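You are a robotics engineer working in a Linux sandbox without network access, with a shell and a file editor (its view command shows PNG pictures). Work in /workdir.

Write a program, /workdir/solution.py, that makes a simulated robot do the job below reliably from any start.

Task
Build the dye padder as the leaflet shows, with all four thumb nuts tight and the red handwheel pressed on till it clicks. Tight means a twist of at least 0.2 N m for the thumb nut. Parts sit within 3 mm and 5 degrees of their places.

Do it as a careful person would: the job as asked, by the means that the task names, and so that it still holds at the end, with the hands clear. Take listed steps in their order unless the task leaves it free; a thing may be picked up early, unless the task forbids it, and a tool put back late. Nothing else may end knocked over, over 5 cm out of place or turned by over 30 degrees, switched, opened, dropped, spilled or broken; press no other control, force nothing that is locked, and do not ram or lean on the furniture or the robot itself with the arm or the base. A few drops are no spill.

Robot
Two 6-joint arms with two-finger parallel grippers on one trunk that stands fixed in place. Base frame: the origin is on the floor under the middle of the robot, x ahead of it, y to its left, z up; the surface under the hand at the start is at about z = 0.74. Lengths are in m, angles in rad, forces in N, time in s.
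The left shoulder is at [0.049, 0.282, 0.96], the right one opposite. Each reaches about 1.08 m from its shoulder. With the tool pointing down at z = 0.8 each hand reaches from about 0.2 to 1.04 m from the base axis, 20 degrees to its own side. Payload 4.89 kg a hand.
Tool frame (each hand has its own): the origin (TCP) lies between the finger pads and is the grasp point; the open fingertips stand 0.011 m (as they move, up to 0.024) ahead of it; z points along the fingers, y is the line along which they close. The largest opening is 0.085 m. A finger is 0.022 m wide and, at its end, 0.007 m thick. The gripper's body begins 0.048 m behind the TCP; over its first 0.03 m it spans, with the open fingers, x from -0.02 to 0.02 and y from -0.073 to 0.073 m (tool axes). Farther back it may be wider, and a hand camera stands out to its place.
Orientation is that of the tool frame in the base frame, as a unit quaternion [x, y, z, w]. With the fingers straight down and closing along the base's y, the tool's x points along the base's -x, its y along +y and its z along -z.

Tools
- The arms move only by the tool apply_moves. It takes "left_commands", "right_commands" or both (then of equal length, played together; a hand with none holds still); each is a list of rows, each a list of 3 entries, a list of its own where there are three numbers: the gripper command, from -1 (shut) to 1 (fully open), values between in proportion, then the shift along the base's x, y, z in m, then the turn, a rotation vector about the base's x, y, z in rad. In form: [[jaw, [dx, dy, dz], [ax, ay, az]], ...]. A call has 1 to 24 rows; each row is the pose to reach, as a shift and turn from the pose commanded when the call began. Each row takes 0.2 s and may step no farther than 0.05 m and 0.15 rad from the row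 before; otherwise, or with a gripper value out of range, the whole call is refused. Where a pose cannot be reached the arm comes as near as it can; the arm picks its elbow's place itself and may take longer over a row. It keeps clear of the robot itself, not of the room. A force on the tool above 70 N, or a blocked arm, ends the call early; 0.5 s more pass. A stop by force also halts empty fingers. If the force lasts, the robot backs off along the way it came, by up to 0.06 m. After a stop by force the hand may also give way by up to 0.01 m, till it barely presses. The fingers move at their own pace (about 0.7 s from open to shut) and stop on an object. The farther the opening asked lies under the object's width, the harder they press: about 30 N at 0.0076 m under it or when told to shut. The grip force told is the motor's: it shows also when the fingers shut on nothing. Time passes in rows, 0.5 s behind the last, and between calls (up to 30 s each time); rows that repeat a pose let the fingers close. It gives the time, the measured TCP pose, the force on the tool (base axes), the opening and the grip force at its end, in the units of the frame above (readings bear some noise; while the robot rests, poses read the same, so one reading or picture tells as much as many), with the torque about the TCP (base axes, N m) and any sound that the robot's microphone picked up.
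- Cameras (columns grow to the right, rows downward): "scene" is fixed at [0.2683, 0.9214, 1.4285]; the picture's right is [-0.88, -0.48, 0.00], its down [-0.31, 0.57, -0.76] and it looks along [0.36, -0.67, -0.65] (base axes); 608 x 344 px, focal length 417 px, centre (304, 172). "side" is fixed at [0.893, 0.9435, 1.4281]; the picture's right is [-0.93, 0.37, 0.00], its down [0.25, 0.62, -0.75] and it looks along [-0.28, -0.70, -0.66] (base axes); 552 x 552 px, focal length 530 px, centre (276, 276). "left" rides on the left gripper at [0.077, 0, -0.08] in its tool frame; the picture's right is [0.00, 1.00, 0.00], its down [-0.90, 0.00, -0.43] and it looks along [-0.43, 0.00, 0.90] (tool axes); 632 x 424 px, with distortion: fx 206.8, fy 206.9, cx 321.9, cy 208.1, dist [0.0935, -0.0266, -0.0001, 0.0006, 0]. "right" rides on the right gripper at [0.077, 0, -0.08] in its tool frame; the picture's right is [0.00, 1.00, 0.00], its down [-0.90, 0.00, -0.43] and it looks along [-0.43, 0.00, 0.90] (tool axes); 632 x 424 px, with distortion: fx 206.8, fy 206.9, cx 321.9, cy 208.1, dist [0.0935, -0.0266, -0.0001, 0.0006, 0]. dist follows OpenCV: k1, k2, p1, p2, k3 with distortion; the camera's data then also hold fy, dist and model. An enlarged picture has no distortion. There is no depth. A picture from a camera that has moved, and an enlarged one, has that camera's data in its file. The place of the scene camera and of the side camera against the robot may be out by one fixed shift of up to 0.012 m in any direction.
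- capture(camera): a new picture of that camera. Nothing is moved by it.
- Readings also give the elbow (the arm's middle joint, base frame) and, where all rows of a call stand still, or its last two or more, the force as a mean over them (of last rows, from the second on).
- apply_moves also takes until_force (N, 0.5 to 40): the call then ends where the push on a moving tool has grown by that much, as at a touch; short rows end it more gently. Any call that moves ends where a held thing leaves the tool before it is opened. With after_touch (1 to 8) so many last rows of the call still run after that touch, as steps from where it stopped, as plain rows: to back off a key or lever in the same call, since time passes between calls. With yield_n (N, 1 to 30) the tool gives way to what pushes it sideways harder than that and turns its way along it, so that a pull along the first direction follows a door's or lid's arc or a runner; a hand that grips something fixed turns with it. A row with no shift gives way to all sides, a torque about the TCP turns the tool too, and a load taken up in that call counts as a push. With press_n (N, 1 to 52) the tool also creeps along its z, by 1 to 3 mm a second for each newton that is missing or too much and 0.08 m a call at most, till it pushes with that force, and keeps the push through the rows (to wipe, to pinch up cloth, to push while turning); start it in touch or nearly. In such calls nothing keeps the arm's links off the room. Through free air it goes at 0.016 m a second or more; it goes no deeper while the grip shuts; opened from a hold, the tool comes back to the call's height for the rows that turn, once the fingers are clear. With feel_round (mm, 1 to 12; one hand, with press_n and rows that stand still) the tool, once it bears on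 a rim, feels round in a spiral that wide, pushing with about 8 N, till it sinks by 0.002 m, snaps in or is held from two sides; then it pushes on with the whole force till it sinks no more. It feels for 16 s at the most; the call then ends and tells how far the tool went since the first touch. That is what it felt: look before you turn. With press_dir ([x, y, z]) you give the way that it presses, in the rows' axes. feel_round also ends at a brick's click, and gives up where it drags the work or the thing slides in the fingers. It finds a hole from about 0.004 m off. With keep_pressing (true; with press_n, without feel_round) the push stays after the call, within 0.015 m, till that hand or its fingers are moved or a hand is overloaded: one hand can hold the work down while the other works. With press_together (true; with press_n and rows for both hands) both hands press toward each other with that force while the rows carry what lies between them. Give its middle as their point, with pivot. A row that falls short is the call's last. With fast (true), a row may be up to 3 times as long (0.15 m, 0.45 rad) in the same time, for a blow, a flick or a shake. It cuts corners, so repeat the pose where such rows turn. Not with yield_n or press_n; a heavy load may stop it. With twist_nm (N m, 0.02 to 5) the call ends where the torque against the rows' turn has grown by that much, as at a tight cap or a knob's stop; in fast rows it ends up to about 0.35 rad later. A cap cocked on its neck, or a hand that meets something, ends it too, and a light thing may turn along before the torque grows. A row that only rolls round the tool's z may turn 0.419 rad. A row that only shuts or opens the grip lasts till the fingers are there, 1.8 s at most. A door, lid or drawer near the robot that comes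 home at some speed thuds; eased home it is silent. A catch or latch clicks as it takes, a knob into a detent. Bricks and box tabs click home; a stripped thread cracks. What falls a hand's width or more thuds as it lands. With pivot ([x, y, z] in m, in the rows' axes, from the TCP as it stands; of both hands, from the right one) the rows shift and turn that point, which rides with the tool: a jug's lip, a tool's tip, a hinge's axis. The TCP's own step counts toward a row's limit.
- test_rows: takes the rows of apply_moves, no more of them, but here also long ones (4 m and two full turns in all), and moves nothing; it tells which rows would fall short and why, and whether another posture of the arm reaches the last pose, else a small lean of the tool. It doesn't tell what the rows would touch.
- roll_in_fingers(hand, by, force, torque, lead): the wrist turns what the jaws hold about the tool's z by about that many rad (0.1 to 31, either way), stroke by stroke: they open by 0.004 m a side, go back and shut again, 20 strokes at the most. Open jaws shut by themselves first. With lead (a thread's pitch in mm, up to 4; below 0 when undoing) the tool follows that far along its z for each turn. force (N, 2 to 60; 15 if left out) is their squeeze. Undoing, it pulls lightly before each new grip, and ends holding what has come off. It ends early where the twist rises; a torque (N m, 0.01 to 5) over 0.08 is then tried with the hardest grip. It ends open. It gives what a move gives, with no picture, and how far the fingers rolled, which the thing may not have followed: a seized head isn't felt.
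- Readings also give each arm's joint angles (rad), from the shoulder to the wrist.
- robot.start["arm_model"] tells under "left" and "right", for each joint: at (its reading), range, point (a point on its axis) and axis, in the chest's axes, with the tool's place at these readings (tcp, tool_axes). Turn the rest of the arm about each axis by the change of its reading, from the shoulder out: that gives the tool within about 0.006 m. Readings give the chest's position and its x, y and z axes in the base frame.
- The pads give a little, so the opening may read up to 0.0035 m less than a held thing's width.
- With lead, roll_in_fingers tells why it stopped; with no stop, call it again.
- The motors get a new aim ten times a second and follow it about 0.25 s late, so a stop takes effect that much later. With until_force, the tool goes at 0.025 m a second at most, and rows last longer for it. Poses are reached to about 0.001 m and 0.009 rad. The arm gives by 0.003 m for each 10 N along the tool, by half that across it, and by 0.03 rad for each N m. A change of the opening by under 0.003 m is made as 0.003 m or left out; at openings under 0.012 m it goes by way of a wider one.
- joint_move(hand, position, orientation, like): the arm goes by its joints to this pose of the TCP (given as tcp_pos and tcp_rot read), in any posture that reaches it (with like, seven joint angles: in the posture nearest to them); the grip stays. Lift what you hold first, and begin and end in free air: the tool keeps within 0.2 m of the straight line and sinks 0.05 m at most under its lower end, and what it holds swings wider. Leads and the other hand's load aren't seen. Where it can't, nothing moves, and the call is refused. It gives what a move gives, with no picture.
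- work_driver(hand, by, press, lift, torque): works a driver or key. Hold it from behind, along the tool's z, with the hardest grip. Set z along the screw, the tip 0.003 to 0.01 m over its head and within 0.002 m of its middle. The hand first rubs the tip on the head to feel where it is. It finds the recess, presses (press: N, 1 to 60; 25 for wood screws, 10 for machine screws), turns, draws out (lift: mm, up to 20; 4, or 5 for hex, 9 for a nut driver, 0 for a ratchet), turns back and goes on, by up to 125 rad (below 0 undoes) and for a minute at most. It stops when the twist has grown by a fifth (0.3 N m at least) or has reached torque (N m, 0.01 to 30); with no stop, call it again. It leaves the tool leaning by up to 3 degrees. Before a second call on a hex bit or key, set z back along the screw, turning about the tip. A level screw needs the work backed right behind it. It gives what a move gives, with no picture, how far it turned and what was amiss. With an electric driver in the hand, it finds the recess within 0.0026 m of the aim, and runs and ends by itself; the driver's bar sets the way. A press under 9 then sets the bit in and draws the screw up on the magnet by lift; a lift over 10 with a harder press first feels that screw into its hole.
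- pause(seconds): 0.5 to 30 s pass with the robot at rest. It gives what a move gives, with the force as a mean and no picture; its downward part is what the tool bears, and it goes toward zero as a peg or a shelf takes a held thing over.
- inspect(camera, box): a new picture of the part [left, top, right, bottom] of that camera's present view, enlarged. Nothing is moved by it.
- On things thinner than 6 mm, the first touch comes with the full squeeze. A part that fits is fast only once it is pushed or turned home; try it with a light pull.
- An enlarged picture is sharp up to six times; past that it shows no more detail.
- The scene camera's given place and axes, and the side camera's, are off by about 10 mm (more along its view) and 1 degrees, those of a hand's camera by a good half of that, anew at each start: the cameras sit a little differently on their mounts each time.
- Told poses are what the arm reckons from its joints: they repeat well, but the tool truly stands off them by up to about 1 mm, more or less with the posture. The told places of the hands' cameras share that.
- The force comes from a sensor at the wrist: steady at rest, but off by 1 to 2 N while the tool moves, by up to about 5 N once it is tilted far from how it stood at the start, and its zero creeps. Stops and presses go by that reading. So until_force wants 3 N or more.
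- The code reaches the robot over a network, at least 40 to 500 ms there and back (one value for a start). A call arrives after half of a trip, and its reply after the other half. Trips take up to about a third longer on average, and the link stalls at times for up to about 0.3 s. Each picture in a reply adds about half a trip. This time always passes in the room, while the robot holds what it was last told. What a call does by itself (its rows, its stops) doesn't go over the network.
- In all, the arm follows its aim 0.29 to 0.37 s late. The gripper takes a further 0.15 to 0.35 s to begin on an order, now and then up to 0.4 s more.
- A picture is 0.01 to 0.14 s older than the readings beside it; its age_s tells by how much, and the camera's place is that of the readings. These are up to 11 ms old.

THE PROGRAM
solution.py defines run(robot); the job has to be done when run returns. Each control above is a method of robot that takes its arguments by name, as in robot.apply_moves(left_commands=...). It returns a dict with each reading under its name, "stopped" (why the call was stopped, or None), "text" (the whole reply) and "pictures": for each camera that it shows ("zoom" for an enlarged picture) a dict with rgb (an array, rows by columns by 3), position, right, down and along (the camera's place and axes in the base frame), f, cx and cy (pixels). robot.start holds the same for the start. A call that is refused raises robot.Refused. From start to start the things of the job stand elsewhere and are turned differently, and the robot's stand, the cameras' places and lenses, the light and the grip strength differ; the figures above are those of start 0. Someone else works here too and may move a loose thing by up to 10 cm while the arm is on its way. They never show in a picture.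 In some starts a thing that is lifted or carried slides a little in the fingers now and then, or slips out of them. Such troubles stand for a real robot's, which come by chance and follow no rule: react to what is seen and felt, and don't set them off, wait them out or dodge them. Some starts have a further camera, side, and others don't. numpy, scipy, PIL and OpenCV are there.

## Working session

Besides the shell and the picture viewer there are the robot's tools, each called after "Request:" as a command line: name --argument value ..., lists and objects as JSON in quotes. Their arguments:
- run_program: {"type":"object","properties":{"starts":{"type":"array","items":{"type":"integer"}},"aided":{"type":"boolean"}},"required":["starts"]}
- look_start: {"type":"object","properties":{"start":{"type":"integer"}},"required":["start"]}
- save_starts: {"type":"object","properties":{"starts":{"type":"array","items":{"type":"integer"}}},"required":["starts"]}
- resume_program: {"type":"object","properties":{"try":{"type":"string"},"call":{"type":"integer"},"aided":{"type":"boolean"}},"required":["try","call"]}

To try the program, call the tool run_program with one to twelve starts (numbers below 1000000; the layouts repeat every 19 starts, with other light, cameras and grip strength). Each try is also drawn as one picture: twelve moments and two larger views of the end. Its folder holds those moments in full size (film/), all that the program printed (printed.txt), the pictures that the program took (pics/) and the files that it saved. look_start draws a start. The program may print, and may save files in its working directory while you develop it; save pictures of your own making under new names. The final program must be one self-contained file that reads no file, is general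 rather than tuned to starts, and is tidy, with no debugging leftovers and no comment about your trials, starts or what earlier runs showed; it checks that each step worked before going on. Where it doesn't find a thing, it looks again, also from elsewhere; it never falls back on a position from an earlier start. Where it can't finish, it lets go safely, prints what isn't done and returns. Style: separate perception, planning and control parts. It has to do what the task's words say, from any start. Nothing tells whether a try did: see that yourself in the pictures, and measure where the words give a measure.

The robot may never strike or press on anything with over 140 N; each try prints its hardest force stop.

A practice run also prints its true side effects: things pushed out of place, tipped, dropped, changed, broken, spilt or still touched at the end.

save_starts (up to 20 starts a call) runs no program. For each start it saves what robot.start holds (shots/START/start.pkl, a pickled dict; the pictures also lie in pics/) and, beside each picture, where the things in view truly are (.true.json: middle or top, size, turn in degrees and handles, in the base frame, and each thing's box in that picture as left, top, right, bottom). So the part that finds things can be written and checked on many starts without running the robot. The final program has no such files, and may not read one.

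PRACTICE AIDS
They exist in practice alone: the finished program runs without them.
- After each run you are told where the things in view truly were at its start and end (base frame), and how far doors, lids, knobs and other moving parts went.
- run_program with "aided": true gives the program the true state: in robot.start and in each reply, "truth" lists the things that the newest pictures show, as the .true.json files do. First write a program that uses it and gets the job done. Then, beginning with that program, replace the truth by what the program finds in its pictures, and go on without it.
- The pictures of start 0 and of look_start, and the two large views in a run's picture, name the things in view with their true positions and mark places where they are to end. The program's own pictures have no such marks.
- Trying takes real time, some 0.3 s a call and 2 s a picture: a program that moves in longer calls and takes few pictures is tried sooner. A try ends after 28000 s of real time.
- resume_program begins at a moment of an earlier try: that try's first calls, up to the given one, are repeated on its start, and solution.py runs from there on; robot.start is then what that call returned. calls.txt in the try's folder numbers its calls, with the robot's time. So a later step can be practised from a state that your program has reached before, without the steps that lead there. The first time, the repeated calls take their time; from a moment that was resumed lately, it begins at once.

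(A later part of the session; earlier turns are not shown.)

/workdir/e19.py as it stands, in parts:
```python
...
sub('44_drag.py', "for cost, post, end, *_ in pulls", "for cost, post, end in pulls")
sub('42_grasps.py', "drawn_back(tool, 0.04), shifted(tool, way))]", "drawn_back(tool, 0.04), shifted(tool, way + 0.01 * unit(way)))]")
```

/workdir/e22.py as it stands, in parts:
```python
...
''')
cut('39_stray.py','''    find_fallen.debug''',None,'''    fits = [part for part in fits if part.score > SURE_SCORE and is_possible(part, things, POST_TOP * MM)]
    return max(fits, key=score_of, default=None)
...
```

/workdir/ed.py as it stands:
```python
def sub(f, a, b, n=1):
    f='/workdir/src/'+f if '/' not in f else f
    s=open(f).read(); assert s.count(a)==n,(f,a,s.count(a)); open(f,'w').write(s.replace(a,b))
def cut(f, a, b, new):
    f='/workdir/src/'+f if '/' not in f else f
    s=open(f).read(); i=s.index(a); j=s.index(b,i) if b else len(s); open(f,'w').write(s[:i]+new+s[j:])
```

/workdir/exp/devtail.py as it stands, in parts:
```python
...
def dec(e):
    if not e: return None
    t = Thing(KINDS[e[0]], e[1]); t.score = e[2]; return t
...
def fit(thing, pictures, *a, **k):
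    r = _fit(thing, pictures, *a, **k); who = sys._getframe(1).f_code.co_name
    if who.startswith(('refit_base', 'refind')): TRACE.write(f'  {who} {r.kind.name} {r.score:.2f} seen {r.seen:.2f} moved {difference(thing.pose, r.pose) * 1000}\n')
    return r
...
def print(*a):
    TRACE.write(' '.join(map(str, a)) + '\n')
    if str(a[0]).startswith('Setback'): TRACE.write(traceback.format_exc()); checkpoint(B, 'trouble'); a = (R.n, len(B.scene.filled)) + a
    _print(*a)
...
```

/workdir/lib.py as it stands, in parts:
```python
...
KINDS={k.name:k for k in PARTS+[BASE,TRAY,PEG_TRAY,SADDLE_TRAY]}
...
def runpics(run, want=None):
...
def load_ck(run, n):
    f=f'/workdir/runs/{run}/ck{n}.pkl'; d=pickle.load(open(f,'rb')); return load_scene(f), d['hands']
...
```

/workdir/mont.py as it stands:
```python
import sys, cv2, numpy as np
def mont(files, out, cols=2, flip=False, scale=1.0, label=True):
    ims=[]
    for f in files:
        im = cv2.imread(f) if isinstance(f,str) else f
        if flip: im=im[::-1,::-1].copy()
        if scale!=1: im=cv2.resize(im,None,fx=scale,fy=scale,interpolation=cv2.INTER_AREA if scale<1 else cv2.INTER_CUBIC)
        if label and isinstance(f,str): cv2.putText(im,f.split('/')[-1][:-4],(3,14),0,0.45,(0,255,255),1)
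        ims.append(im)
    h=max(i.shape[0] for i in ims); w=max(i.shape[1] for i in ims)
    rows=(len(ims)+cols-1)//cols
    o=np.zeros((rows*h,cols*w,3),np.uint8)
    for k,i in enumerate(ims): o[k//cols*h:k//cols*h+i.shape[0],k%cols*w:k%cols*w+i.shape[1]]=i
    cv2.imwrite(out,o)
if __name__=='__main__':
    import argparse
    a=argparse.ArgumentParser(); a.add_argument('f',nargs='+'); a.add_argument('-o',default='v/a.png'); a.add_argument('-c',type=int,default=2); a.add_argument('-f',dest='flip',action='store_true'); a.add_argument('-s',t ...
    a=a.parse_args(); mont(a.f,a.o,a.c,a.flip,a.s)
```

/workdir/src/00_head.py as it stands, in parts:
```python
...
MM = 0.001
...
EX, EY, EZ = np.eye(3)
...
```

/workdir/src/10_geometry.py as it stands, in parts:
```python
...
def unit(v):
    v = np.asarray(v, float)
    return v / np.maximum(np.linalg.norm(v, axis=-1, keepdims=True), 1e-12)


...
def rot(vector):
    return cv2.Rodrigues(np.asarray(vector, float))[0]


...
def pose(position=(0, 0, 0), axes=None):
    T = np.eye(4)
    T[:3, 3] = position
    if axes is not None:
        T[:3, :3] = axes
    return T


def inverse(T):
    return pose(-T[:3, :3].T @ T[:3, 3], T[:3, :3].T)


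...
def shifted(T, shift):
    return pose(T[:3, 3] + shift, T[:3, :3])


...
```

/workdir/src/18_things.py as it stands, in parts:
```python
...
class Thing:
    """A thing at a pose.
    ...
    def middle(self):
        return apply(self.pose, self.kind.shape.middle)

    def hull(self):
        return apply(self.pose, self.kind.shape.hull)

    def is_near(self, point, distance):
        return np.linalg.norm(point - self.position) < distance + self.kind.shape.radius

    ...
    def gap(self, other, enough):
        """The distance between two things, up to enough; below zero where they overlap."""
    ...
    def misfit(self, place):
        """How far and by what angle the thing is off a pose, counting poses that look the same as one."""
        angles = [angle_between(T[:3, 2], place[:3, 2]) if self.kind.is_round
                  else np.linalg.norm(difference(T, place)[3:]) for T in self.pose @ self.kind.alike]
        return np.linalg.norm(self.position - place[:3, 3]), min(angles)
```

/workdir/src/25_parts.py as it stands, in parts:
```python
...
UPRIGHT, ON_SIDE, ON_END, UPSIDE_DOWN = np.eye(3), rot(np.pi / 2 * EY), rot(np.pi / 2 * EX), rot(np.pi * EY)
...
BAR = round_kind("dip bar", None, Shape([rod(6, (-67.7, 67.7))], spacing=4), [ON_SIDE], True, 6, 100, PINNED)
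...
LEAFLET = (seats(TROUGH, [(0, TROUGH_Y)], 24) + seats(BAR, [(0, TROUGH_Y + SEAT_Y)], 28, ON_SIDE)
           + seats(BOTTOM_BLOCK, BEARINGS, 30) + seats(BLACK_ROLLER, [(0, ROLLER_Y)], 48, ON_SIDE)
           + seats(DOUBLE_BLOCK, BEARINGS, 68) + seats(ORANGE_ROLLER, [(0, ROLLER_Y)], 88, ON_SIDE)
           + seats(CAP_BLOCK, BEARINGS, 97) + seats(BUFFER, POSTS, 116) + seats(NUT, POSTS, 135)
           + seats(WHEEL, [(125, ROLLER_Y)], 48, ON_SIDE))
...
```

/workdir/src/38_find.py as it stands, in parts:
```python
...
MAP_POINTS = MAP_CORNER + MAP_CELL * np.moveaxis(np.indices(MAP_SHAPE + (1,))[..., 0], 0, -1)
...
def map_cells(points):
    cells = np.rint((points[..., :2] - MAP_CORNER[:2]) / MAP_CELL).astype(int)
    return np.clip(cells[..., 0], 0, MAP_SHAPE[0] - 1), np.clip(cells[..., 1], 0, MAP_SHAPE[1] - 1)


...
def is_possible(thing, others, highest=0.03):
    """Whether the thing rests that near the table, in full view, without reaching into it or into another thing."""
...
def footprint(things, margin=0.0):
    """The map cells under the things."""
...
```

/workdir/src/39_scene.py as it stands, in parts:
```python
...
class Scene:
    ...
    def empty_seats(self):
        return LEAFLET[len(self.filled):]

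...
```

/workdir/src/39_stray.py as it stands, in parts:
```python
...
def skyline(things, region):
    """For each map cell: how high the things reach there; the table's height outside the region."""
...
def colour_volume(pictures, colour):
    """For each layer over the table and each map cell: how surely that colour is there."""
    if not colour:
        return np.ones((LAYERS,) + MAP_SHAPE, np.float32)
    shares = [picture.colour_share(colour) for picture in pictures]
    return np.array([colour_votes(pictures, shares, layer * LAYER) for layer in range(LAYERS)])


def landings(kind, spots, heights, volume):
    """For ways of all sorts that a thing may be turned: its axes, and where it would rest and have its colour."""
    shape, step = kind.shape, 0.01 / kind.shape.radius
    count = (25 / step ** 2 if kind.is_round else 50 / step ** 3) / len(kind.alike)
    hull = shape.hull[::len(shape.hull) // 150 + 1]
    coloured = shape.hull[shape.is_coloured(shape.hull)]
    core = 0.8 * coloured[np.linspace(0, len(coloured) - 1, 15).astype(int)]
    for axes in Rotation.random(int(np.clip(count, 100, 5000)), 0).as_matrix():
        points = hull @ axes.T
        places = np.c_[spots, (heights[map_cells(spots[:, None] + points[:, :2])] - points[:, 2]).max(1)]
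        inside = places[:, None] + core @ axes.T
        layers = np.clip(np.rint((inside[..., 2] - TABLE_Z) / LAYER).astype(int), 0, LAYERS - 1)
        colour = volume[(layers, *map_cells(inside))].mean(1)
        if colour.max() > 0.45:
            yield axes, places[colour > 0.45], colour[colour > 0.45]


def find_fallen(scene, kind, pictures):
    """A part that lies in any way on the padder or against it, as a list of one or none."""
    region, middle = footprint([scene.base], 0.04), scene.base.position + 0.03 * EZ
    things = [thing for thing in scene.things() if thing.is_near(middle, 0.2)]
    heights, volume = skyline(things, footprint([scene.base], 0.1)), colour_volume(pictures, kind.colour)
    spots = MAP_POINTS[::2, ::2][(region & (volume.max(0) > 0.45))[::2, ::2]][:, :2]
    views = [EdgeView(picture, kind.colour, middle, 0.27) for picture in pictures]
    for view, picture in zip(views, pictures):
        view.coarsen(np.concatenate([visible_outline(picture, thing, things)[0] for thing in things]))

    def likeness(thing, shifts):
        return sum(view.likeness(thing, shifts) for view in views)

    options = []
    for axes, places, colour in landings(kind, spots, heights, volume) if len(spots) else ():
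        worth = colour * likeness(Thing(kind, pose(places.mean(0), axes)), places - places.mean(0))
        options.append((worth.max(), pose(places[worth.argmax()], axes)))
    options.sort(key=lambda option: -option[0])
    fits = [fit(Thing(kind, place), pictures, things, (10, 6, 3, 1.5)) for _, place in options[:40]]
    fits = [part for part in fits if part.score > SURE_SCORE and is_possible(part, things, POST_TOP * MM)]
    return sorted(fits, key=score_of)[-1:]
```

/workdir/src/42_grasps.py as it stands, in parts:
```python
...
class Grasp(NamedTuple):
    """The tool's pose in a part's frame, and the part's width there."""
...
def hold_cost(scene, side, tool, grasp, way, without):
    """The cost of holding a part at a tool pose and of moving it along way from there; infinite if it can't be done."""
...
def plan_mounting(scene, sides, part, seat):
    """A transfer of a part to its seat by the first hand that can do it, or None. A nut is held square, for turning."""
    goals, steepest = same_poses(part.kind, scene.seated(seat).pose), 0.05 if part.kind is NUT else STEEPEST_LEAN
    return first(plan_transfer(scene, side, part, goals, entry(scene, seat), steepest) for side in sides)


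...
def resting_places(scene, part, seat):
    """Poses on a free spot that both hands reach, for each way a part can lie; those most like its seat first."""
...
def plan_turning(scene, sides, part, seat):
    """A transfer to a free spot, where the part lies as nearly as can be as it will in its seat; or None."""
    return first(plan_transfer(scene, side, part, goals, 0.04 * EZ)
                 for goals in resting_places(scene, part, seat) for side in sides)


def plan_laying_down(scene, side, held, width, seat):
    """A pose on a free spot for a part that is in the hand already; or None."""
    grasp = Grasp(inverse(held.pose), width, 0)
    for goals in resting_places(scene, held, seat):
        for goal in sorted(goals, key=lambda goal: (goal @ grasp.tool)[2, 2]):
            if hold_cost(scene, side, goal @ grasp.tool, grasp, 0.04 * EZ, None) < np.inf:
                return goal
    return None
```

View /workdir/v/a.png

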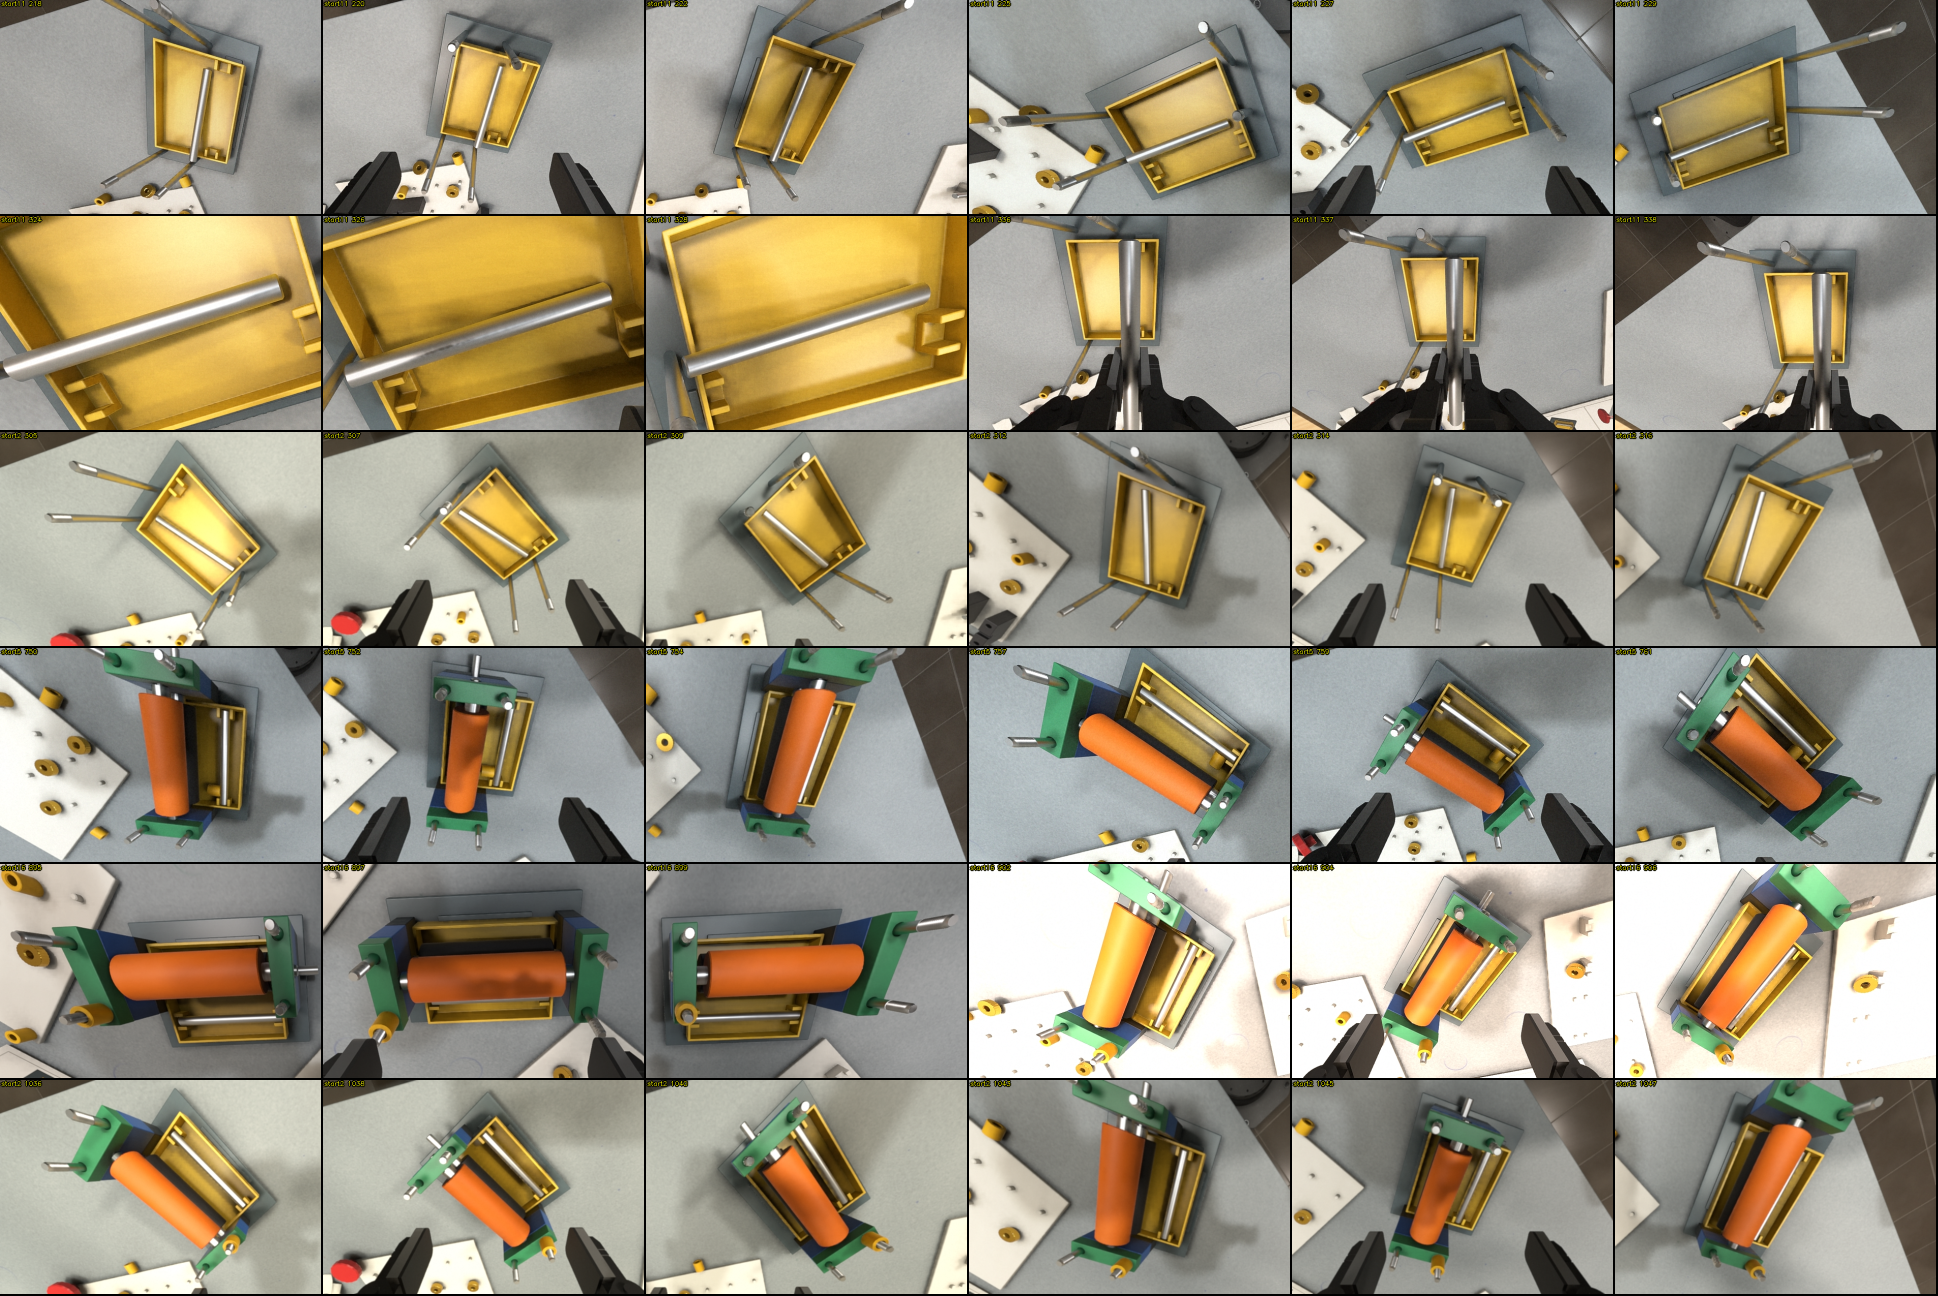

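```bash
cd /workdir && cat > t78.py <<'E'
from lib import *
import re,os
def cases():
    for s in (0,2,5,7,11,16):
        run=f'030_start{s}'; P=runpics(run,lambda d:'supply' in d['tags'])
        for line in open(f'runs/{run}/printed.txt'):
            m=re.match(r'(\d+) (.*) FOUND (.*) true (.*)',line)
            if m:
                n=int(m[1]); sc,_=load_ck(run,n); pp=[p for p in P if n-16<p.call<=n]
                sc.loose=pp[-1].scene.loose; sc.base=pp[-1].scene.base; sc.filled=pp[-1].scene.filled
                yield run,n,KINDS[m[2]],eval(m[3]),eval(m[4]),sc,pp
if __name__=='__main__':
  for run,n,kind,found,true,sc,P in cases():
    if (run[9:],n) in (('11',229),('2',316),('5',761)):
        print(run,n,kind.name,true,len(P)); T=np.array(true[0])/1000
        things=[t for t in sc.things() if t.is_near(sc.base.position,.2)]
        F=[]
        for axes in Rotation.random(150 if kind is BAR else 30,1).as_matrix():
            if kind is BAR and abs(axes[2,2])>.3: continue
            F.append(fit(Thing(kind,pose(T,axes)),P,things,(10,6,3,1.5)))
        for dy in np.arange(0,np.pi,.05) if kind is BAR else ():
            F.append(fit(Thing(kind,pose(T,rot(dy*EZ)@ON_SIDE)),P,things,(10,6,3,1.5)))
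        b=max(F,key=score_of); print(' best',b.score,b.weakest,b.seen,b.position*1000,b.pose[:3,2],is_possible(b,things,.14),[round(b.gap(o,0)*1000,1) for o in things])
        heights=skyline(things,footprint([sc.base],.1)); pts=b.hull(); print(' drop',((heights[map_cells(pts)]-pts[:,2]).max())*1000)
        vol=colour_volume(P,kind.colour); region=footprint([sc.base],.04)
        spots=MAP_POINTS[::2,::2][(region&(vol.max(0)>.45))[::2,::2]][:,:2]; near=[]
        for axes,places,col in landings(kind,spots,heights,vol):
            d=np.linalg.norm(places-b.position,axis=1); a=Thing(kind,pose(T,axes)).misfit(b.pose)[1]; near.append((d.min()+a*kind.shape.radius,d.min(),a))
        print(' nearest',np.array(sorted(near)[:4])*1000)
E
python t78.py
```

```text
030_start2 316 dip bar [[430, 192, 762]] 6
 best 0.5641470747828706 0.5612624857932609 0.5979166666666667 [430.47 192.22 756.  ] [0.76 0.65 0.01] False [np.float64(-2.2), np.float64(-1.2), 0, 0]
 drop 25.098592324054646
 nearest [[ 17.01  11.16  85.75]
 [ 18.01  11.44  96.32]
 [ 18.32  10.87 109.12]
 [ 18.53   9.37 134.2 ]]
030_start5 761 spring buffer [[456, 237, 765]] 6
 best 0.8144700364010997 0.8273470718710191 0.6135693215339233 [457.16 235.93 764.98] [-0.62  0.78 -0.06] True [0, np.float64(-0.0), np.float64(-1.0), 0, 0, 0, 0, 0, 0, 0, 0, 0, 0]
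 drop 14.578033036028891
 nearest [[ 11.21   7.32 240.43]
 [ 13.11   8.89 260.63]
 [ 14.36   9.68 289.55]
 [ 15.43  12.7  169.01]]
030_start11 229 dip bar [[529, 192, 772]] 6
 best 0.7713699386059402 0.6587585151833638 1.0 [528.56 192.32 770.77] [-0.87  0.46 -0.18] True [0, np.float64(-1.5), 0, 0, 0]
 drop 2.252468825320375
 nearest [[ 15.92   5.7  149.8 ]
 [ 17.28   2.9  210.88]
 [ 18.2    6.88 165.87]
 [ 18.67   6.29 181.43]]
```

```bash
cd /workdir && python - <<'E'
from ed import *
sub('39_stray.py','''    shape, step = kind.shape, 0.01 / kind.shape.radius
    count = (25 / step ** 2 if kind.is_round else 50 / step ** 3) / len(kind.alike)
''','''    shape, steps = kind.shape, kind.shape.radius / 0.01
    count = 50 * steps ** (2 if kind.is_round else 3) / len(kind.alike)
''')
sub('39_stray.py','''        points = hull @ axes.T
        places = np.c_[spots, (heights[map_cells(spots[:, None] + points[:, :2])] - points[:, 2]).max(1)]
''','''        points = hull @ axes.T
        under = spots[:, None] + points[:, :2] - 4 * MM * unit(points[:, :2])
        places = np.c_[spots, (heights[map_cells(under)] - points[:, 2]).max(1)]
''')
sub('39_stray.py','''    fits = [fit(Thing(kind, place), pictures, things, (10, 6, 3, 1.5)) for _, place in options[:40]]
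''','''    fits = [fit(Thing(kind, place), pictures, things, reaches)
            for _, place in options[:40] for reaches in ((10, 6, 3, 1.5), (4, 4, 3, 1.5))]
''')
sub('42_grasps.py','''    """A pose on a free spot for a part that is in the hand already; or None."""
    grasp = Grasp(inverse(held.pose), width, 0)
    for goals in resting_places(scene, held, seat):
        for goal in sorted(goals, key=lambda goal: (goal @ grasp.tool)[2, 2]):
            if hold_cost(scene, side, goal @ grasp.tool, grasp, 0.04 * EZ, None) < np.inf:
                return goal
    return None
''','''    """A pose on a free spot for a part in the hand, or just over it if the fingers reach past the part; or None."""
    grasp = Grasp(inverse(held.pose), width, 0)
    for lift, goals in itertools.product((0, 6 * MM, 12 * MM), resting_places(scene, held, seat)):
        for goal in sorted((shifted(goal, lift * EZ) for goal in goals), key=lambda goal: (goal @ grasp.tool)[2, 2]):
            if hold_cost(scene, side, goal @ grasp.tool, grasp, 0.04 * EZ, None) < np.inf:
                return goal
    return None
''')
E
cat > t79.py <<'E'
from t78 import *
part=int(sys.argv[1]); C=[c for c in cases()]
for i,(run,n,kind,found,true,sc,P) in enumerate(C):
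    if i%2!=part: continue
    t=time.time(); f=find_fallen(sc,kind,P); plan=''
    if f and not found:
        sc.loose+=f; seat=sc.empty_seats()[0]; plan=bool(plan_mounting(sc,(1,-1),f[0],seat) or plan_turning(sc,(1,-1),f[0],seat))
    print(run[9:],n,kind.name,round(time.time()-t),[(round(float(p.score),2),np.round(p.middle()*1000).astype(int).tolist()) for p in f],'was',found,'true',true,plan,flush=True)
if part:
    sc,H=load_ck('030_start11',338); h=H[1]; g=plan_laying_down(sc,1,dec(h['held']),h['opening'],LEAFLET[1]); print(g)
E
export OMP_NUM_THREADS=1; (timeout 500 python t79.py 0 > o0.txt 2>&1 &) ; timeout 500 python t79.py 1 > o1.txt 2>&1; sleep 20; cat o0.txt o1.txt
```

```text
0 218 dip bar 34 [(0.76, [444, 165, 761])] was [(0.69, [442, 169, 764])] true [[444, 165, 762]] 
0 515 orange roller 31 [(0.83, [451, 163, 809])] was [(0.83, [451, 163, 809])] true [[451, 162, 809]] 
0 793 spring buffer 7 [(0.74, [461, 137, 777])] was [(0.74, [461, 137, 778])] true [[462, 137, 778]] 
2 316 dip bar 35 [(0.65, [432, 189, 765])] was [] true [[430, 192, 762]] True
2 845 cap block 11 [(0.68, [391, 232, 785])] was [(0.68, [391, 232, 785])] true [[390, 232, 785]] 
2 1047 thumb nut 9 [] was [] true [] 
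5 216 dip bar 34 [(0.77, [423, 184, 773])] was [(0.77, [424, 184, 773])] true [[423, 185, 772]] 
5 428 double block 12 [] was [] true [[510, 57, 750]] 
5 633 orange roller 39 [(0.81, [448, 179, 835])] was [(0.81, [448, 179, 835])] true [[447, 180, 835]] 
5 890 spring buffer 7 [(0.74, [504, 210, 854])] was [(0.75, [504, 210, 854])] true [[456, 237, 765], [503, 211, 853]] 
7 209 dip bar 36 [(0.75, [405, 182, 772])] was [(0.73, [405, 182, 772])] true [[405, 183, 773]] 
7 421 double block 15 [(0.77, [433, 126, 785])] was [(0.77, [433, 126, 785])] true [[433, 127, 785]] 
7 771 thumb nut 11 [] was [] true [] 
16 187 dip bar 39 [(0.82, [530, 150, 771])] was [(0.81, [530, 150, 771])] true [[529, 149, 772]] 
16 434 double block 3 [] was [] true [[425, 31, 750]] 
16 687 cap block 13 [(0.76, [532, 214, 783])] was [(0.75, [532, 214, 783])] true [[532, 213, 784]] 
16 906 thumb nut 10 [] was [] true [] 
0 409 double block 13 [(0.84, [572, 144, 750])] was [(0.84, [572, 144, 750])] true [[573, 144, 750]] 
0 584 cap block 13 [(0.83, [508, 84, 750])] was [(0.83, [508, 84, 750])] true [[509, 84, 750]] 
0 1017 thumb nut 9 [(0.62, [450, 121, 768])] was [(0.6, [453, 125, 772])] true [] 
2 740 orange roller 39 [(0.74, [423, 186, 833])] was [(0.74, [423, 186, 833])] true [[422, 186, 833]] 
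2 983 spring buffer 7 [(0.75, [388, 288, 748])] was [(0.75, [388, 288, 748])] true [[387, 289, 749]] 
2 1088 thumb nut 8 [(0.76, [391, 239, 778])] was [(0.76, [391, 239, 778])] true [] 
5 287 bottom block 24 [(0.7, [468, 215, 784])] was [(0.7, [468, 215, 784])] true [[467, 216, 783]] 
5 479 double block 13 [] was [] true [[510, 57, 750]] 
5 761 spring buffer 42 [(0.81, [457, 236, 765])] was [] true [[456, 237, 765]] False
5 962 thumb nut 9 [(0.81, [430, 202, 763])] was [(0.63, [431, 202, 767])] true [] 
7 349 black roller 56 [(0.68, [409, 218, 794])] was [(0.68, [409, 218, 794])] true [[410, 218, 795]] 
7 699 spring buffer 8 [(0.76, [460, 82, 748])] was [(0.76, [460, 82, 748])] true [[460, 82, 749]] 
11 229 dip bar 38 [(0.79, [529, 192, 771])] was [] true [[529, 192, 772]] True
16 257 bottom block 31 [(0.78, [513, 76, 784])] was [(0.78, [513, 76, 784])] true [[512, 75, 784]] 
16 483 double block 13 [] was [] true [[425, 31, 750]] 
16 835 spring buffer 8 [(0.75, [584, 165, 777])] was [(0.75, [584, 165, 777])] true [[584, 164, 777]] 
None
```

```bash
cd /workdir && ls && ls src && grep -n "def plan_laying_down" -A70 src/42_grasps.py
```

```text
build.py
cal006.pkl
cal007.pkl
cal008.pkl
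cal009.pkl
cal029_480.pkl
dev.py
e1.py
e10.py
e11.py
e12.py
e13.py
e14.py
e15.py
e16.py
e17.py
e18.py
e19.py
e2.py
e20.py
e21.py
e22.py
e3.py
e4.py
e5.py
e6.py
e7.py
e8.py
e9.py
ed.py
exp
f.sh
heights.pkl
lib.py
mont.py
o0.txt
o1.txt
old
pics
runs
sets.pkl
shots
solution.py
src
start0
t10.py
t11.py
t12.py
t13.py
t14.py
t15.py
t16.py
t17.py
t18.py
t19.py
t2.py
t20.py
t21.py
t22.py
t23.py
t24.py
t25.py
t26.py
t27.py
t28.py
t29.py
t3.py
t30.py
t31.py
t32.py
t33.py
t34.py
t35.py
t36.py
t40.py
t41.py
t42.py
t50.py
t51.py
t52.py
t53.py
t54.py
t55.py
t56.py
t57.py
t58.py
t59.py
t60.py
t61.py
t62.py
t63.py
t64.py
t65.py
t66.py
t67.py
t68.py
t69.py
t7.py
t70.py
t71.py
t72.py
t73.py
t74.py
t75.py
t76.py
t77.py
t78.py
t79.py
t8.py
t9.py
tr.sh
v
00_head.py
10_geometry.py
15_shapes.py
18_things.py
20_robot.py
25_parts.py
30_pictures.py
35_fit.py
38_find.py
39_scene.py
39_stray.py
40_paths.py
42_grasps.py
44_drag.py
50_hand.py
60_job.py
155:def plan_laying_down(scene, side, held, width, seat):
156-    """A pose on a free spot for a part in the hand, or just over it if the fingers reach past the part; or None."""
157-    grasp = Grasp(inverse(held.pose), width, 0)
158-    for lift, goals in itertools.product((0, 6 * MM, 12 * MM), resting_places(scene, held, seat)):
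159-        for goal in sorted((shifted(goal, lift * EZ) for goal in goals), key=lambda goal: (goal @ grasp.tool)[2, 2]):
160-            if hold_cost(scene, side, goal @ grasp.tool, grasp, 0.04 * EZ, None) < np.inf:
161-                return goal
162-    return None
```

```bash
cd /workdir && cat lib.py && cat build.py && wc -l src/*
```

```text
import glob, time, pickle, json, sys
from mont import mont
import numpy as np, cv2
def _load(g, upto='99'):
    for f in sorted(glob.glob('/workdir/src/[0-9]*.py')):
        if f.split('/')[-1][:2] <= upto: exec(compile(open(f).read(), f, 'exec'), g)
_load(globals())
np.set_printoptions(precision=2, suppress=True, linewidth=200)
def loadlog(d):
    L = pickle.load(open(d + '/log.pkl', 'rb'))
    for p in L: p['rgb'] = cv2.imdecode(p['rgb'], 1)
    return L
def truth(s):
    return json.load(open(f'/workdir/shots/{s % 19}/pics/000_scene.true.json'))['things']
def pictures(run, s, tag=None, cal=None):
    L = loadlog(f'/workdir/runs/{run}_start{s}'); cal = cal or pickle.load(open(f'/workdir/cal{run}.pkl', 'rb')); out = []
    white = {h: np.median([np.median(p['rgb'].reshape(-1, 3), 0) for p in L if p['tag'] == 'cal' and p['hand'] == h], 0) for h in ('left', 'right')}
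    for p in L:
        if tag is None or p['tag'] == tag:
            M = cal[s, p['hand']]
            if M.shape != (4, 4): M = CAMERA_MOUNT @ pose(M[:3], rot(M[3:6]))
            q = Picture(p, M, white[p['hand']], p['width']); q.tag = p['tag']; q.hand = p['hand']; out.append(q)
    return out
def overlay(p, things, screens=(), k=2, crop=True, gamma=0.8, pad=12):
    im = cv2.resize(np.clip(255 * (p.rgb[:, :, ::-1] / 255.) ** gamma, 0, 255).astype(np.uint8), None, fx=k, fy=k, interpolation=cv2.INTER_CUBIC); U = []
    for t in things:
        X, _, b, _ = visible_outline(p, t, screens); u = (p.project(X) + .5) * k - .5; U.append(u)
        for (x, y), bb in zip(u, b): cv2.circle(im, (int(x * 8), int(y * 8)), 8, (255, 0, 255) if bb else (255, 255, 0), -1, cv2.LINE_AA, 3)
    U = np.concatenate(U) if U else []
    if crop and len(U):
        lo = np.maximum(U.min(0) - pad * k, 0).astype(int); hi = (U.max(0) + pad * k).astype(int); im = im[lo[1]:hi[1], lo[0]:hi[0]]
    return im.copy()
def tile(ims, out, W=1600, H=None):
    if H: ims = [cv2.resize(i, None, fx=H / i.shape[0], fy=H / i.shape[0], interpolation=cv2.INTER_AREA if H < i.shape[0] else cv2.INTER_CUBIC) for i in ims]
    rows = [[]]
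    for i in ims:
        i = i[:, :W]
        if sum(j.shape[1] + 2 for j in rows[-1]) + i.shape[1] > W: rows.append([])
        rows[-1].append(i)
    rows = [r for r in rows if r]
    o = np.zeros((sum(max(i.shape[0] for i in r) + 2 for r in rows), max(sum(i.shape[1] + 2 for i in r) for r in rows), 3), np.uint8); y = 0
    for r in rows:
        x = 0
        for i in r: o[y:y + i.shape[0], x:x + i.shape[1]] = i; x += i.shape[1] + 2
        y += max(i.shape[0] for i in r) + 2
    cv2.imwrite(out, o)
def label(im, text):
    cv2.putText(im, text, (2, 11), 0, .42, (0, 0, 0), 3); cv2.putText(im, text, (2, 11), 0, .42, (0, 255, 255), 1); return im
KINDS={k.name:k for k in PARTS+[BASE,TRAY,PEG_TRAY,SADDLE_TRAY]}
def save_scene(sc,f):
    enc=lambda t:(t.kind.name,t.pose,t.score)
    pickle.dump(dict(table=sc.table,ground=sc.ground.astype(np.float32),base=enc(sc.base),trays=[enc(t) for t in sc.trays],loose=[enc(t) for t in sc.loose],n=len(sc.filled)),open(f,'wb'))
def load_scene(f):
    d=pickle.load(open(f,'rb')); sc=Scene()
    def dec(e): t=Thing(KINDS[e[0]],e[1]); t.score=e[2]; return t
    sc.table=d['table']; sc.ground=d['ground']; sc.high_ground=highest_around(sc.ground,.05); sc.base=dec(d['base']); sc.trays=[dec(e) for e in d['trays']]; sc.loose=[dec(e) for e in d['loose']]; sc.filled=LEAFLET[:d['n']]
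    return sc
def dec(e):
    if not e: return None
    t=Thing(KINDS[e[0]],e[1]); t.score=e[2]; return t
def runpics(run, want=None):
    f=open(f'/workdir/runs/{run}/pics.pkl','rb'); out=[]
    while True:
        try: d=pickle.load(f)
        except Exception: return out
        if want and not want(d): continue
        d['rgb']=cv2.imdecode(d['rgb'],1); p=Picture(d,d['mount'],d['white'],d['width'])
        p.tags,p.hand,p.call,p.held=d['tags'],d['hand'],d['call'],dec(d['held']); sc=p.scene=Scene(); s=d['scene']
        sc.base=dec(s['base']); sc.trays=[dec(e) for e in s['trays']]; sc.loose=[dec(e) for e in s['loose']]; sc.filled=LEAFLET[:s['n']]
        p.carried=p.held and Thing(p.held.kind,p.tool@p.held.pose); out.append(p)
def load_ck(run, n):
    f=f'/workdir/runs/{run}/ck{n}.pkl'; d=pickle.load(open(f,'rb')); return load_scene(f), d['hands']
def show(T): return f"{T[:3,3]} lean {np.degrees(lean_and_yaw(T)[0][:2])} yaw {np.degrees(lean_and_yaw(T)[1]):.0f}"
import glob, sys
s=''.join(open(f).read() for f in sorted(glob.glob('/workdir/src/[0-9]*.py')))
if len(sys.argv)>1:
    a=sys.argv[2:]
    s+=open('/workdir/exp/devtail.py').read()+'RESUME = %r\n'%['/workdir/runs/%s/ck%s.pkl'%(r,n) for r,n in zip(a[::2],a[1::2])]+open('/workdir/exp/%s.py'%sys.argv[1]).read()
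open('/workdir/solution.py','w').write(s); compile(s,'solution.py','exec')
    34 src/00_head.py
    93 src/10_geometry.py
   110 src/15_shapes.py
    65 src/18_things.py
    65 src/20_robot.py
    88 src/25_parts.py
   104 src/30_pictures.py
   101 src/35_fit.py
   310 src/38_find.py
   134 src/39_scene.py
    66 src/39_stray.py
    97 src/40_paths.py
   162 src/42_grasps.py
    74 src/44_drag.py
   120 src/50_hand.py
   490 src/60_job.py
  2113 total
```

```bash
cd /workdir && cat src/42_grasps.py && cat src/40_paths.py
```

```text
# ---------------------------------------------------------------------------------------------
# Planning: grasps
# ---------------------------------------------------------------------------------------------

SLACK, TIGHT, STEEPEST_LEAN = 4 * MM, 1 * MM, np.radians(62)


class Grasp(NamedTuple):
    """The tool's pose in a part's frame, and the part's width there."""
    tool: np.ndarray
    width: float
    cost: float

    @property
    def opening(self):
        return min(max(self.width + 2 * SLACK, 0.014), FULL_OPENING)


class Transfer(NamedTuple):
    """How a hand takes a part and the pose in which it sets it down."""
    cost: float
    side: int
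    grasp: Grasp
    pick: np.ndarray
    goal: np.ndarray


@functools.cache
def grasps_of(kind):
    """All grasps of a kind; those cost least whose pads bear widely, deeply and near the part's middle."""
    grasps = []
    for face, axis in kind.pinches:
        centre, half, closing = face[:3], face[3:6], np.eye(3)[axis]
        spots = half * list(itertools.product(*[[0] if k == axis else spread(2 * half[k], MM) for k in range(3)]))
        for angle in np.arange(24) * np.pi / 12:
            approach = rot(angle * closing) @ np.roll(closing, 1)
            across = np.cross(closing, approach)
            for offset in np.multiply((0, -1, 1), 0.012 if (spots @ across).max() > 0.025 else 0.008):
                under = spots[np.abs(spots @ across - offset) < 9 * MM]
                depths = under @ approach - (under @ approach).min()
                for bite in np.array([6, 8, 10, 13, 17, 22, 28]) * MM:
                    bearing = under[depths < bite - 2 * MM]
                    cost = (2 * MM / np.sqrt(bearing.var(0).sum()) + 2 * MM / bite + 10 * abs(offset)
                            + 5 * np.linalg.norm(bearing.mean(0)))
                    ahead = (under @ approach).min() + bite - tip_ahead(2 * half[axis])
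                    tcp = centre + offset * across + ahead * approach
                    grasps += [Grasp(pose(tcp, np.c_[way * across, way * closing, approach]), 2 * half[axis], cost)
                               for way in ((1,) if kind.is_round else (1, -1))]
                    if bite > depths.max() + 9 * MM:
                        break
    return grasps


def same_poses(kind, place):
    """The poses in which a part looks as it does in that one."""
    poses = place @ kind.alike
    if not kind.is_round:
        return poses
    return np.array([T @ pose(axes=rot((heading(T[2]) + step * np.pi / 12) * EZ)) for T in poses for step in range(24)])


def finger_gaps(scene, tool, grasp, way, without):
    """The room round the gripper when it opens at a tool pose, and when it moves what it holds along way from there."""
    for back in (0, 0.012, 0.04):
        yield from scene.gaps(gripper(drawn_back(tool, back), grasp.opening), SLACK)
    for out in (0, 0.012, 0.03):
        yield from scene.gaps(gripper(shifted(tool, out * unit(way)), grasp.width), SLACK, without)


def hold_cost(scene, side, tool, grasp, way, without):
    """The cost of holding a part at a tool pose and of moving it along way from there; infinite if it can't be done."""
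    arms = [Arm(side, end) for end in (tool, drawn_back(tool, 0.04), shifted(tool, way + 0.01 * unit(way)))]
    if not all(scene.suits(arm, 0.012) for arm in arms):
        return np.inf
    least = SLACK
    for gap in finger_gaps(scene, tool, grasp, way, without):
        if gap < TIGHT:
            return np.inf
        least = min(least, gap)
    return 100 * (SLACK - least) + 0.03 * abs(arms[0].roll) + 3 * max(arms[2].span - 0.72, 0)


def plan_transfer(scene, side, part, goals, way, steepest=STEEPEST_LEAN):
    """The cheapest way for one hand to bring a part to one of the goal poses, coming from along way; or None."""
    grasps = grasps_of(part.kind)
    approaches, sights = (np.array([grasp.tool[:3, :3] @ ahead for grasp in grasps]) for ahead in (EZ, SIGHT))
    ends = [(same_poses(part.kind, part.pose), scene, 0.04 * EZ), (np.array(goals), scene.without(part), way)]
    leans = [np.arccos(np.clip(-approaches @ poses[:, 2, :3].T, -1, 1)) for poses, *_ in ends]
    poor_sight = 0.5 * unit(way)[2] * (1 - (sights @ ends[1][0][:, 2, :3].T) ** 2)
    leans = [np.where(leans[0] < STEEPEST_LEAN, 0.6 * leans[0], np.inf),
             np.where(leans[1] < steepest, leans[1] + poor_sight, np.inf)]
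    bounds = leans[0].min(1) + leans[1].min(1) + [grasp.cost for grasp in grasps]
    best = Transfer(np.inf, side, None, None, None)
    for n in np.argsort(bounds):
        if bounds[n] >= best.cost:
            break
        total, chosen = bounds[n], []
        for (poses, around, leaving), lean in zip(ends, leans):
            extra, place = best.cost - total, None
            for k in np.argsort(lean[n], kind="stable"):
                if lean[n, k] == np.inf or (cost := lean[n, k] - lean[n].min()) >= extra:
                    break
                cost += hold_cost(around, side, poses[k] @ grasps[n].tool, grasps[n], leaving, part)
                if cost < extra:
                    extra, place = cost, poses[k]
            if place is None:
                break
            total, chosen = total + extra, chosen + [place]
        else:
            best = Transfer(total, side, grasps[n], chosen[0] @ grasps[n].tool, chosen[1])
    return best if best.grasp else None


def entry(scene, seat):
    """The shift from a seat to where its part is clear of the posts, or of the shaft."""
    if seat.kind is WHEEL:
        return 0.024 * scene.base.pose[:3, 0]
    return (TABLE_Z + (POST_TOP + 6) * MM - scene.seated(seat).hull()[:, 2].min()) * EZ


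def plan_mounting(scene, sides, part, seat):
    """A transfer of a part to its seat by the first hand that can do it, or None. A nut is held square, for turning."""
    goals, steepest = same_poses(part.kind, scene.seated(seat).pose), 0.05 if part.kind is NUT else STEEPEST_LEAN
    return first(plan_transfer(scene, side, part, goals, entry(scene, seat), steepest) for side in sides)


def can_insert(scene, held, width, seat, goal):
    """Whether a part can be brought to the goal in its seat as it now lies in the fingers."""
    grasp = Grasp(inverse(held.pose), width, 0)
    return min(finger_gaps(scene, goal @ grasp.tool, grasp, entry(scene, seat), None)) > -MM


def resting_places(scene, part, seat):
    """Poses on a free spot that both hands reach, for each way a part can lie; those most like its seat first."""
    reach = np.max([np.linalg.norm(MAP_POINTS[..., :2] - arm_root(side)[:2], axis=-1) for side in (-1, 1)], axis=0)
    room = np.minimum(scene.room(scene.things(part)), scene.room(scene.padder()) - 0.02)
    worth = np.minimum(room, 0.1) - np.maximum(reach - 0.8, 0) - np.maximum(0.34 - MAP_POINTS[..., 0], 0) - 0.02 * reach
    spot, kind = MAP_POINTS[np.unravel_index(worth.argmax(), MAP_SHAPE)], part.kind
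    ups = same_poses(kind, seat.pose)[:, 2, :3]
    for rest in sorted(kind.rests, key=lambda rest: -(ups @ rest[2]).max()):
        place = spot - (kind.shape.hull @ rest[2]).min() * EZ
        yaws = [0] if kind.is_round and abs(rest[2, 2]) > 0.99 else np.arange(12) * np.pi / 6
        every = 2 if kind.is_round else 1
        yield [T for yaw in yaws for T in same_poses(kind, pose(place, rot(yaw * EZ) @ rest))[::every]]


def plan_turning(scene, sides, part, seat):
    """A transfer to a free spot, where the part lies as nearly as can be as it will in its seat; or None."""
    return first(plan_transfer(scene, side, part, goals, 0.04 * EZ)
                 for goals in resting_places(scene, part, seat) for side in sides)


def plan_laying_down(scene, side, held, width, seat):
    """A pose on a free spot for a part in the hand, or just over it if the fingers reach past the part; or None."""
    grasp = Grasp(inverse(held.pose), width, 0)
    for lift, goals in itertools.product((0, 6 * MM, 12 * MM), resting_places(scene, held, seat)):
        for goal in sorted((shifted(goal, lift * EZ) for goal in goals), key=lambda goal: (goal @ grasp.tool)[2, 2]):
            if hold_cost(scene, side, goal @ grasp.tool, grasp, 0.04 * EZ, None) < np.inf:
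                return goal
    return None


# ---------------------------------------------------------------------------------------------
# Planning: paths and views
# ---------------------------------------------------------------------------------------------

TRAVEL_MARGIN = 0.018
OVER_TROUGH = Solids(box((-80, 80), (-85, 70), (0, 600)))
BYPASSES = [0.17 * (level(n * np.pi / 4) + EZ) for n in range(8)]


def drawn_back(tool, distance):
    return shifted(tool, -distance * tool[:3, 2])


def between(side, start, goal, step, turn=0.135):
    """Tool poses on the straight way to the goal; the wrist rolls the way round that its range allows."""
    ends = []
    for tool in (start, goal):
        arm, (lean, yaw) = Arm(side, tool), lean_and_yaw(tool)
        ends.append(np.r_[tool[:3, 3], lean, arm.heading + arm.roll + wrap(yaw - arm.heading - arm.roll)])
    way = ends[1] - ends[0]
    count = int(max(np.linalg.norm(way[:3]) / step, (np.linalg.norm(way[3:6]) + abs(way[6])) / turn)) + 1
    return [tool_pose(row[:3], row[6], row[3:6]) for row in np.linspace(*ends, count + 1)[1:]]


def tool_gaps(scene, tool, opening, held, enough):
    """The distances from the gripper and from what it holds to everything else."""
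    yield from scene.gaps(gripper(tool, opening), enough)
    if held:
        yield from scene.gaps(Thing(held.kind, tool @ held.pose), enough)


def has_room(scene, side, tool, opening, held):
    return scene.suits(Arm(side, tool)) and min(tool_gaps(scene, tool, opening, held, TRAVEL_MARGIN)) >= TRAVEL_MARGIN


def plan_travel(scene, side, start, goal, opening, held):
    """Corners of a clear path: straight if that will do, else over the things and, if need be, nearer the robot."""
    def gaps(tool):
        return tool_gaps(scene, tool, opening, held, TRAVEL_MARGIN)

    def is_clear(first, second, margin):
        return all(scene.suits(Arm(side, tool)) and all(gap >= margin for gap in gaps(tool))
                   for tool in between(side, first, second, 0.02))

    def over(end, height, margin):
        inward = unit((arm_root(side) - end[:3, 3]) * [1, 1, 0])
        for shift, lean in ((0, 0), (0.05, 0), (0.12, 0), (0, 0.3), (0.05, 0.3), (0.12, 0.3)):
            top = nudged(end, np.r_[max(height - end[2, 3], 0) * EZ + shift * inward, lean * np.cross(EZ, inward)])
            if is_clear(end, top, margin):
                return top
        return None

    if is_clear(start, goal, TRAVEL_MARGIN - 3 * MM):
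        return [goal]
    margins = [min(gaps(end)) - 2 * MM for end in (start, goal)]
    for margin in (TRAVEL_MARGIN - 3 * MM, max(min(margins), 3 * MM)):
        for height in np.arange(max(start[2, 3], goal[2, 3]), 1.15, 0.03):
            corners = [over(end, height, min(least, margin)) for end, least in zip((start, goal), margins)]
            if all(corner is not None for corner in corners) and is_clear(*corners, margin):
                return corners + [goal]
    raise OutOfReach("there is no clear way for the arm")


def plan_carry(scene, side, start, goal, opening, held):
    """Like plan_travel, but round the trough where that can be done: a part that falls in there is hard to get out."""
    def spots(route):
        return np.array([apply(inverse(scene.base.pose) @ tool, held.position) for tool in route])

    def avoids_trough(route):
        return OVER_TROUGH.distance(np.linspace(spots(route[:-1]), spots(route[1:]), 60)).min() > 0

    stops = [shifted(goal, scene.base.position + spot - apply(goal, held.position)) for spot in BYPASSES]
    stops = [tool for tool in stops if has_room(scene, side, tool, opening, held)]
    routes = [[start, *via, goal] for count in range(3) for via in itertools.permutations(stops, count)]
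    routes.sort(key=lambda route: np.linalg.norm(np.diff(spots(route), axis=0), axis=1).sum())
    for route in itertools.islice(filter(avoids_trough, routes), 4):
        with contextlib.suppress(OutOfReach):
            return [corner for leg in zip(route, route[1:]) for corner in plan_travel(scene, side, *leg, opening, held)]
    return plan_travel(scene, side, start, goal, opening, held)


def plan_views(scene, side, points, held):
    """Up to three tool poses from which the hand's camera sees the points from near by and from different sides."""
    middle, best = (points.min(0) + points.max(0)) / 2, []
    distance = 0.15 + 0.8 * np.linalg.norm(points - middle, axis=1).max()
    for farther, turn, lean in itertools.product((0, 0.04, 0.1), (0, 0.5, -0.5, 1, -1), (0, 0.35)):
        yaw = Arm(side, tool_pose(middle)).heading + turn
        axes = tool_pose((0, 0, 0), yaw, -lean * level(yaw + np.pi / 2))[:3, :3]
        tools = [pose(middle - axes @ ((distance + farther) * unit(sight) + CAMERA_MOUNT[:3, 3]), axes)
                 for sight in ((-0.1, -0.45, 1), (-0.5, 0, 1), (-0.1, 0.45, 1))]
        clear = [tool for tool in tools if all(has_room(scene, side, tool, gap, held) for gap in (FULL_OPENING, 0.02))]
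        best = max(best, clear, key=len)
        if len(best) == 3:
            break
    return best
```

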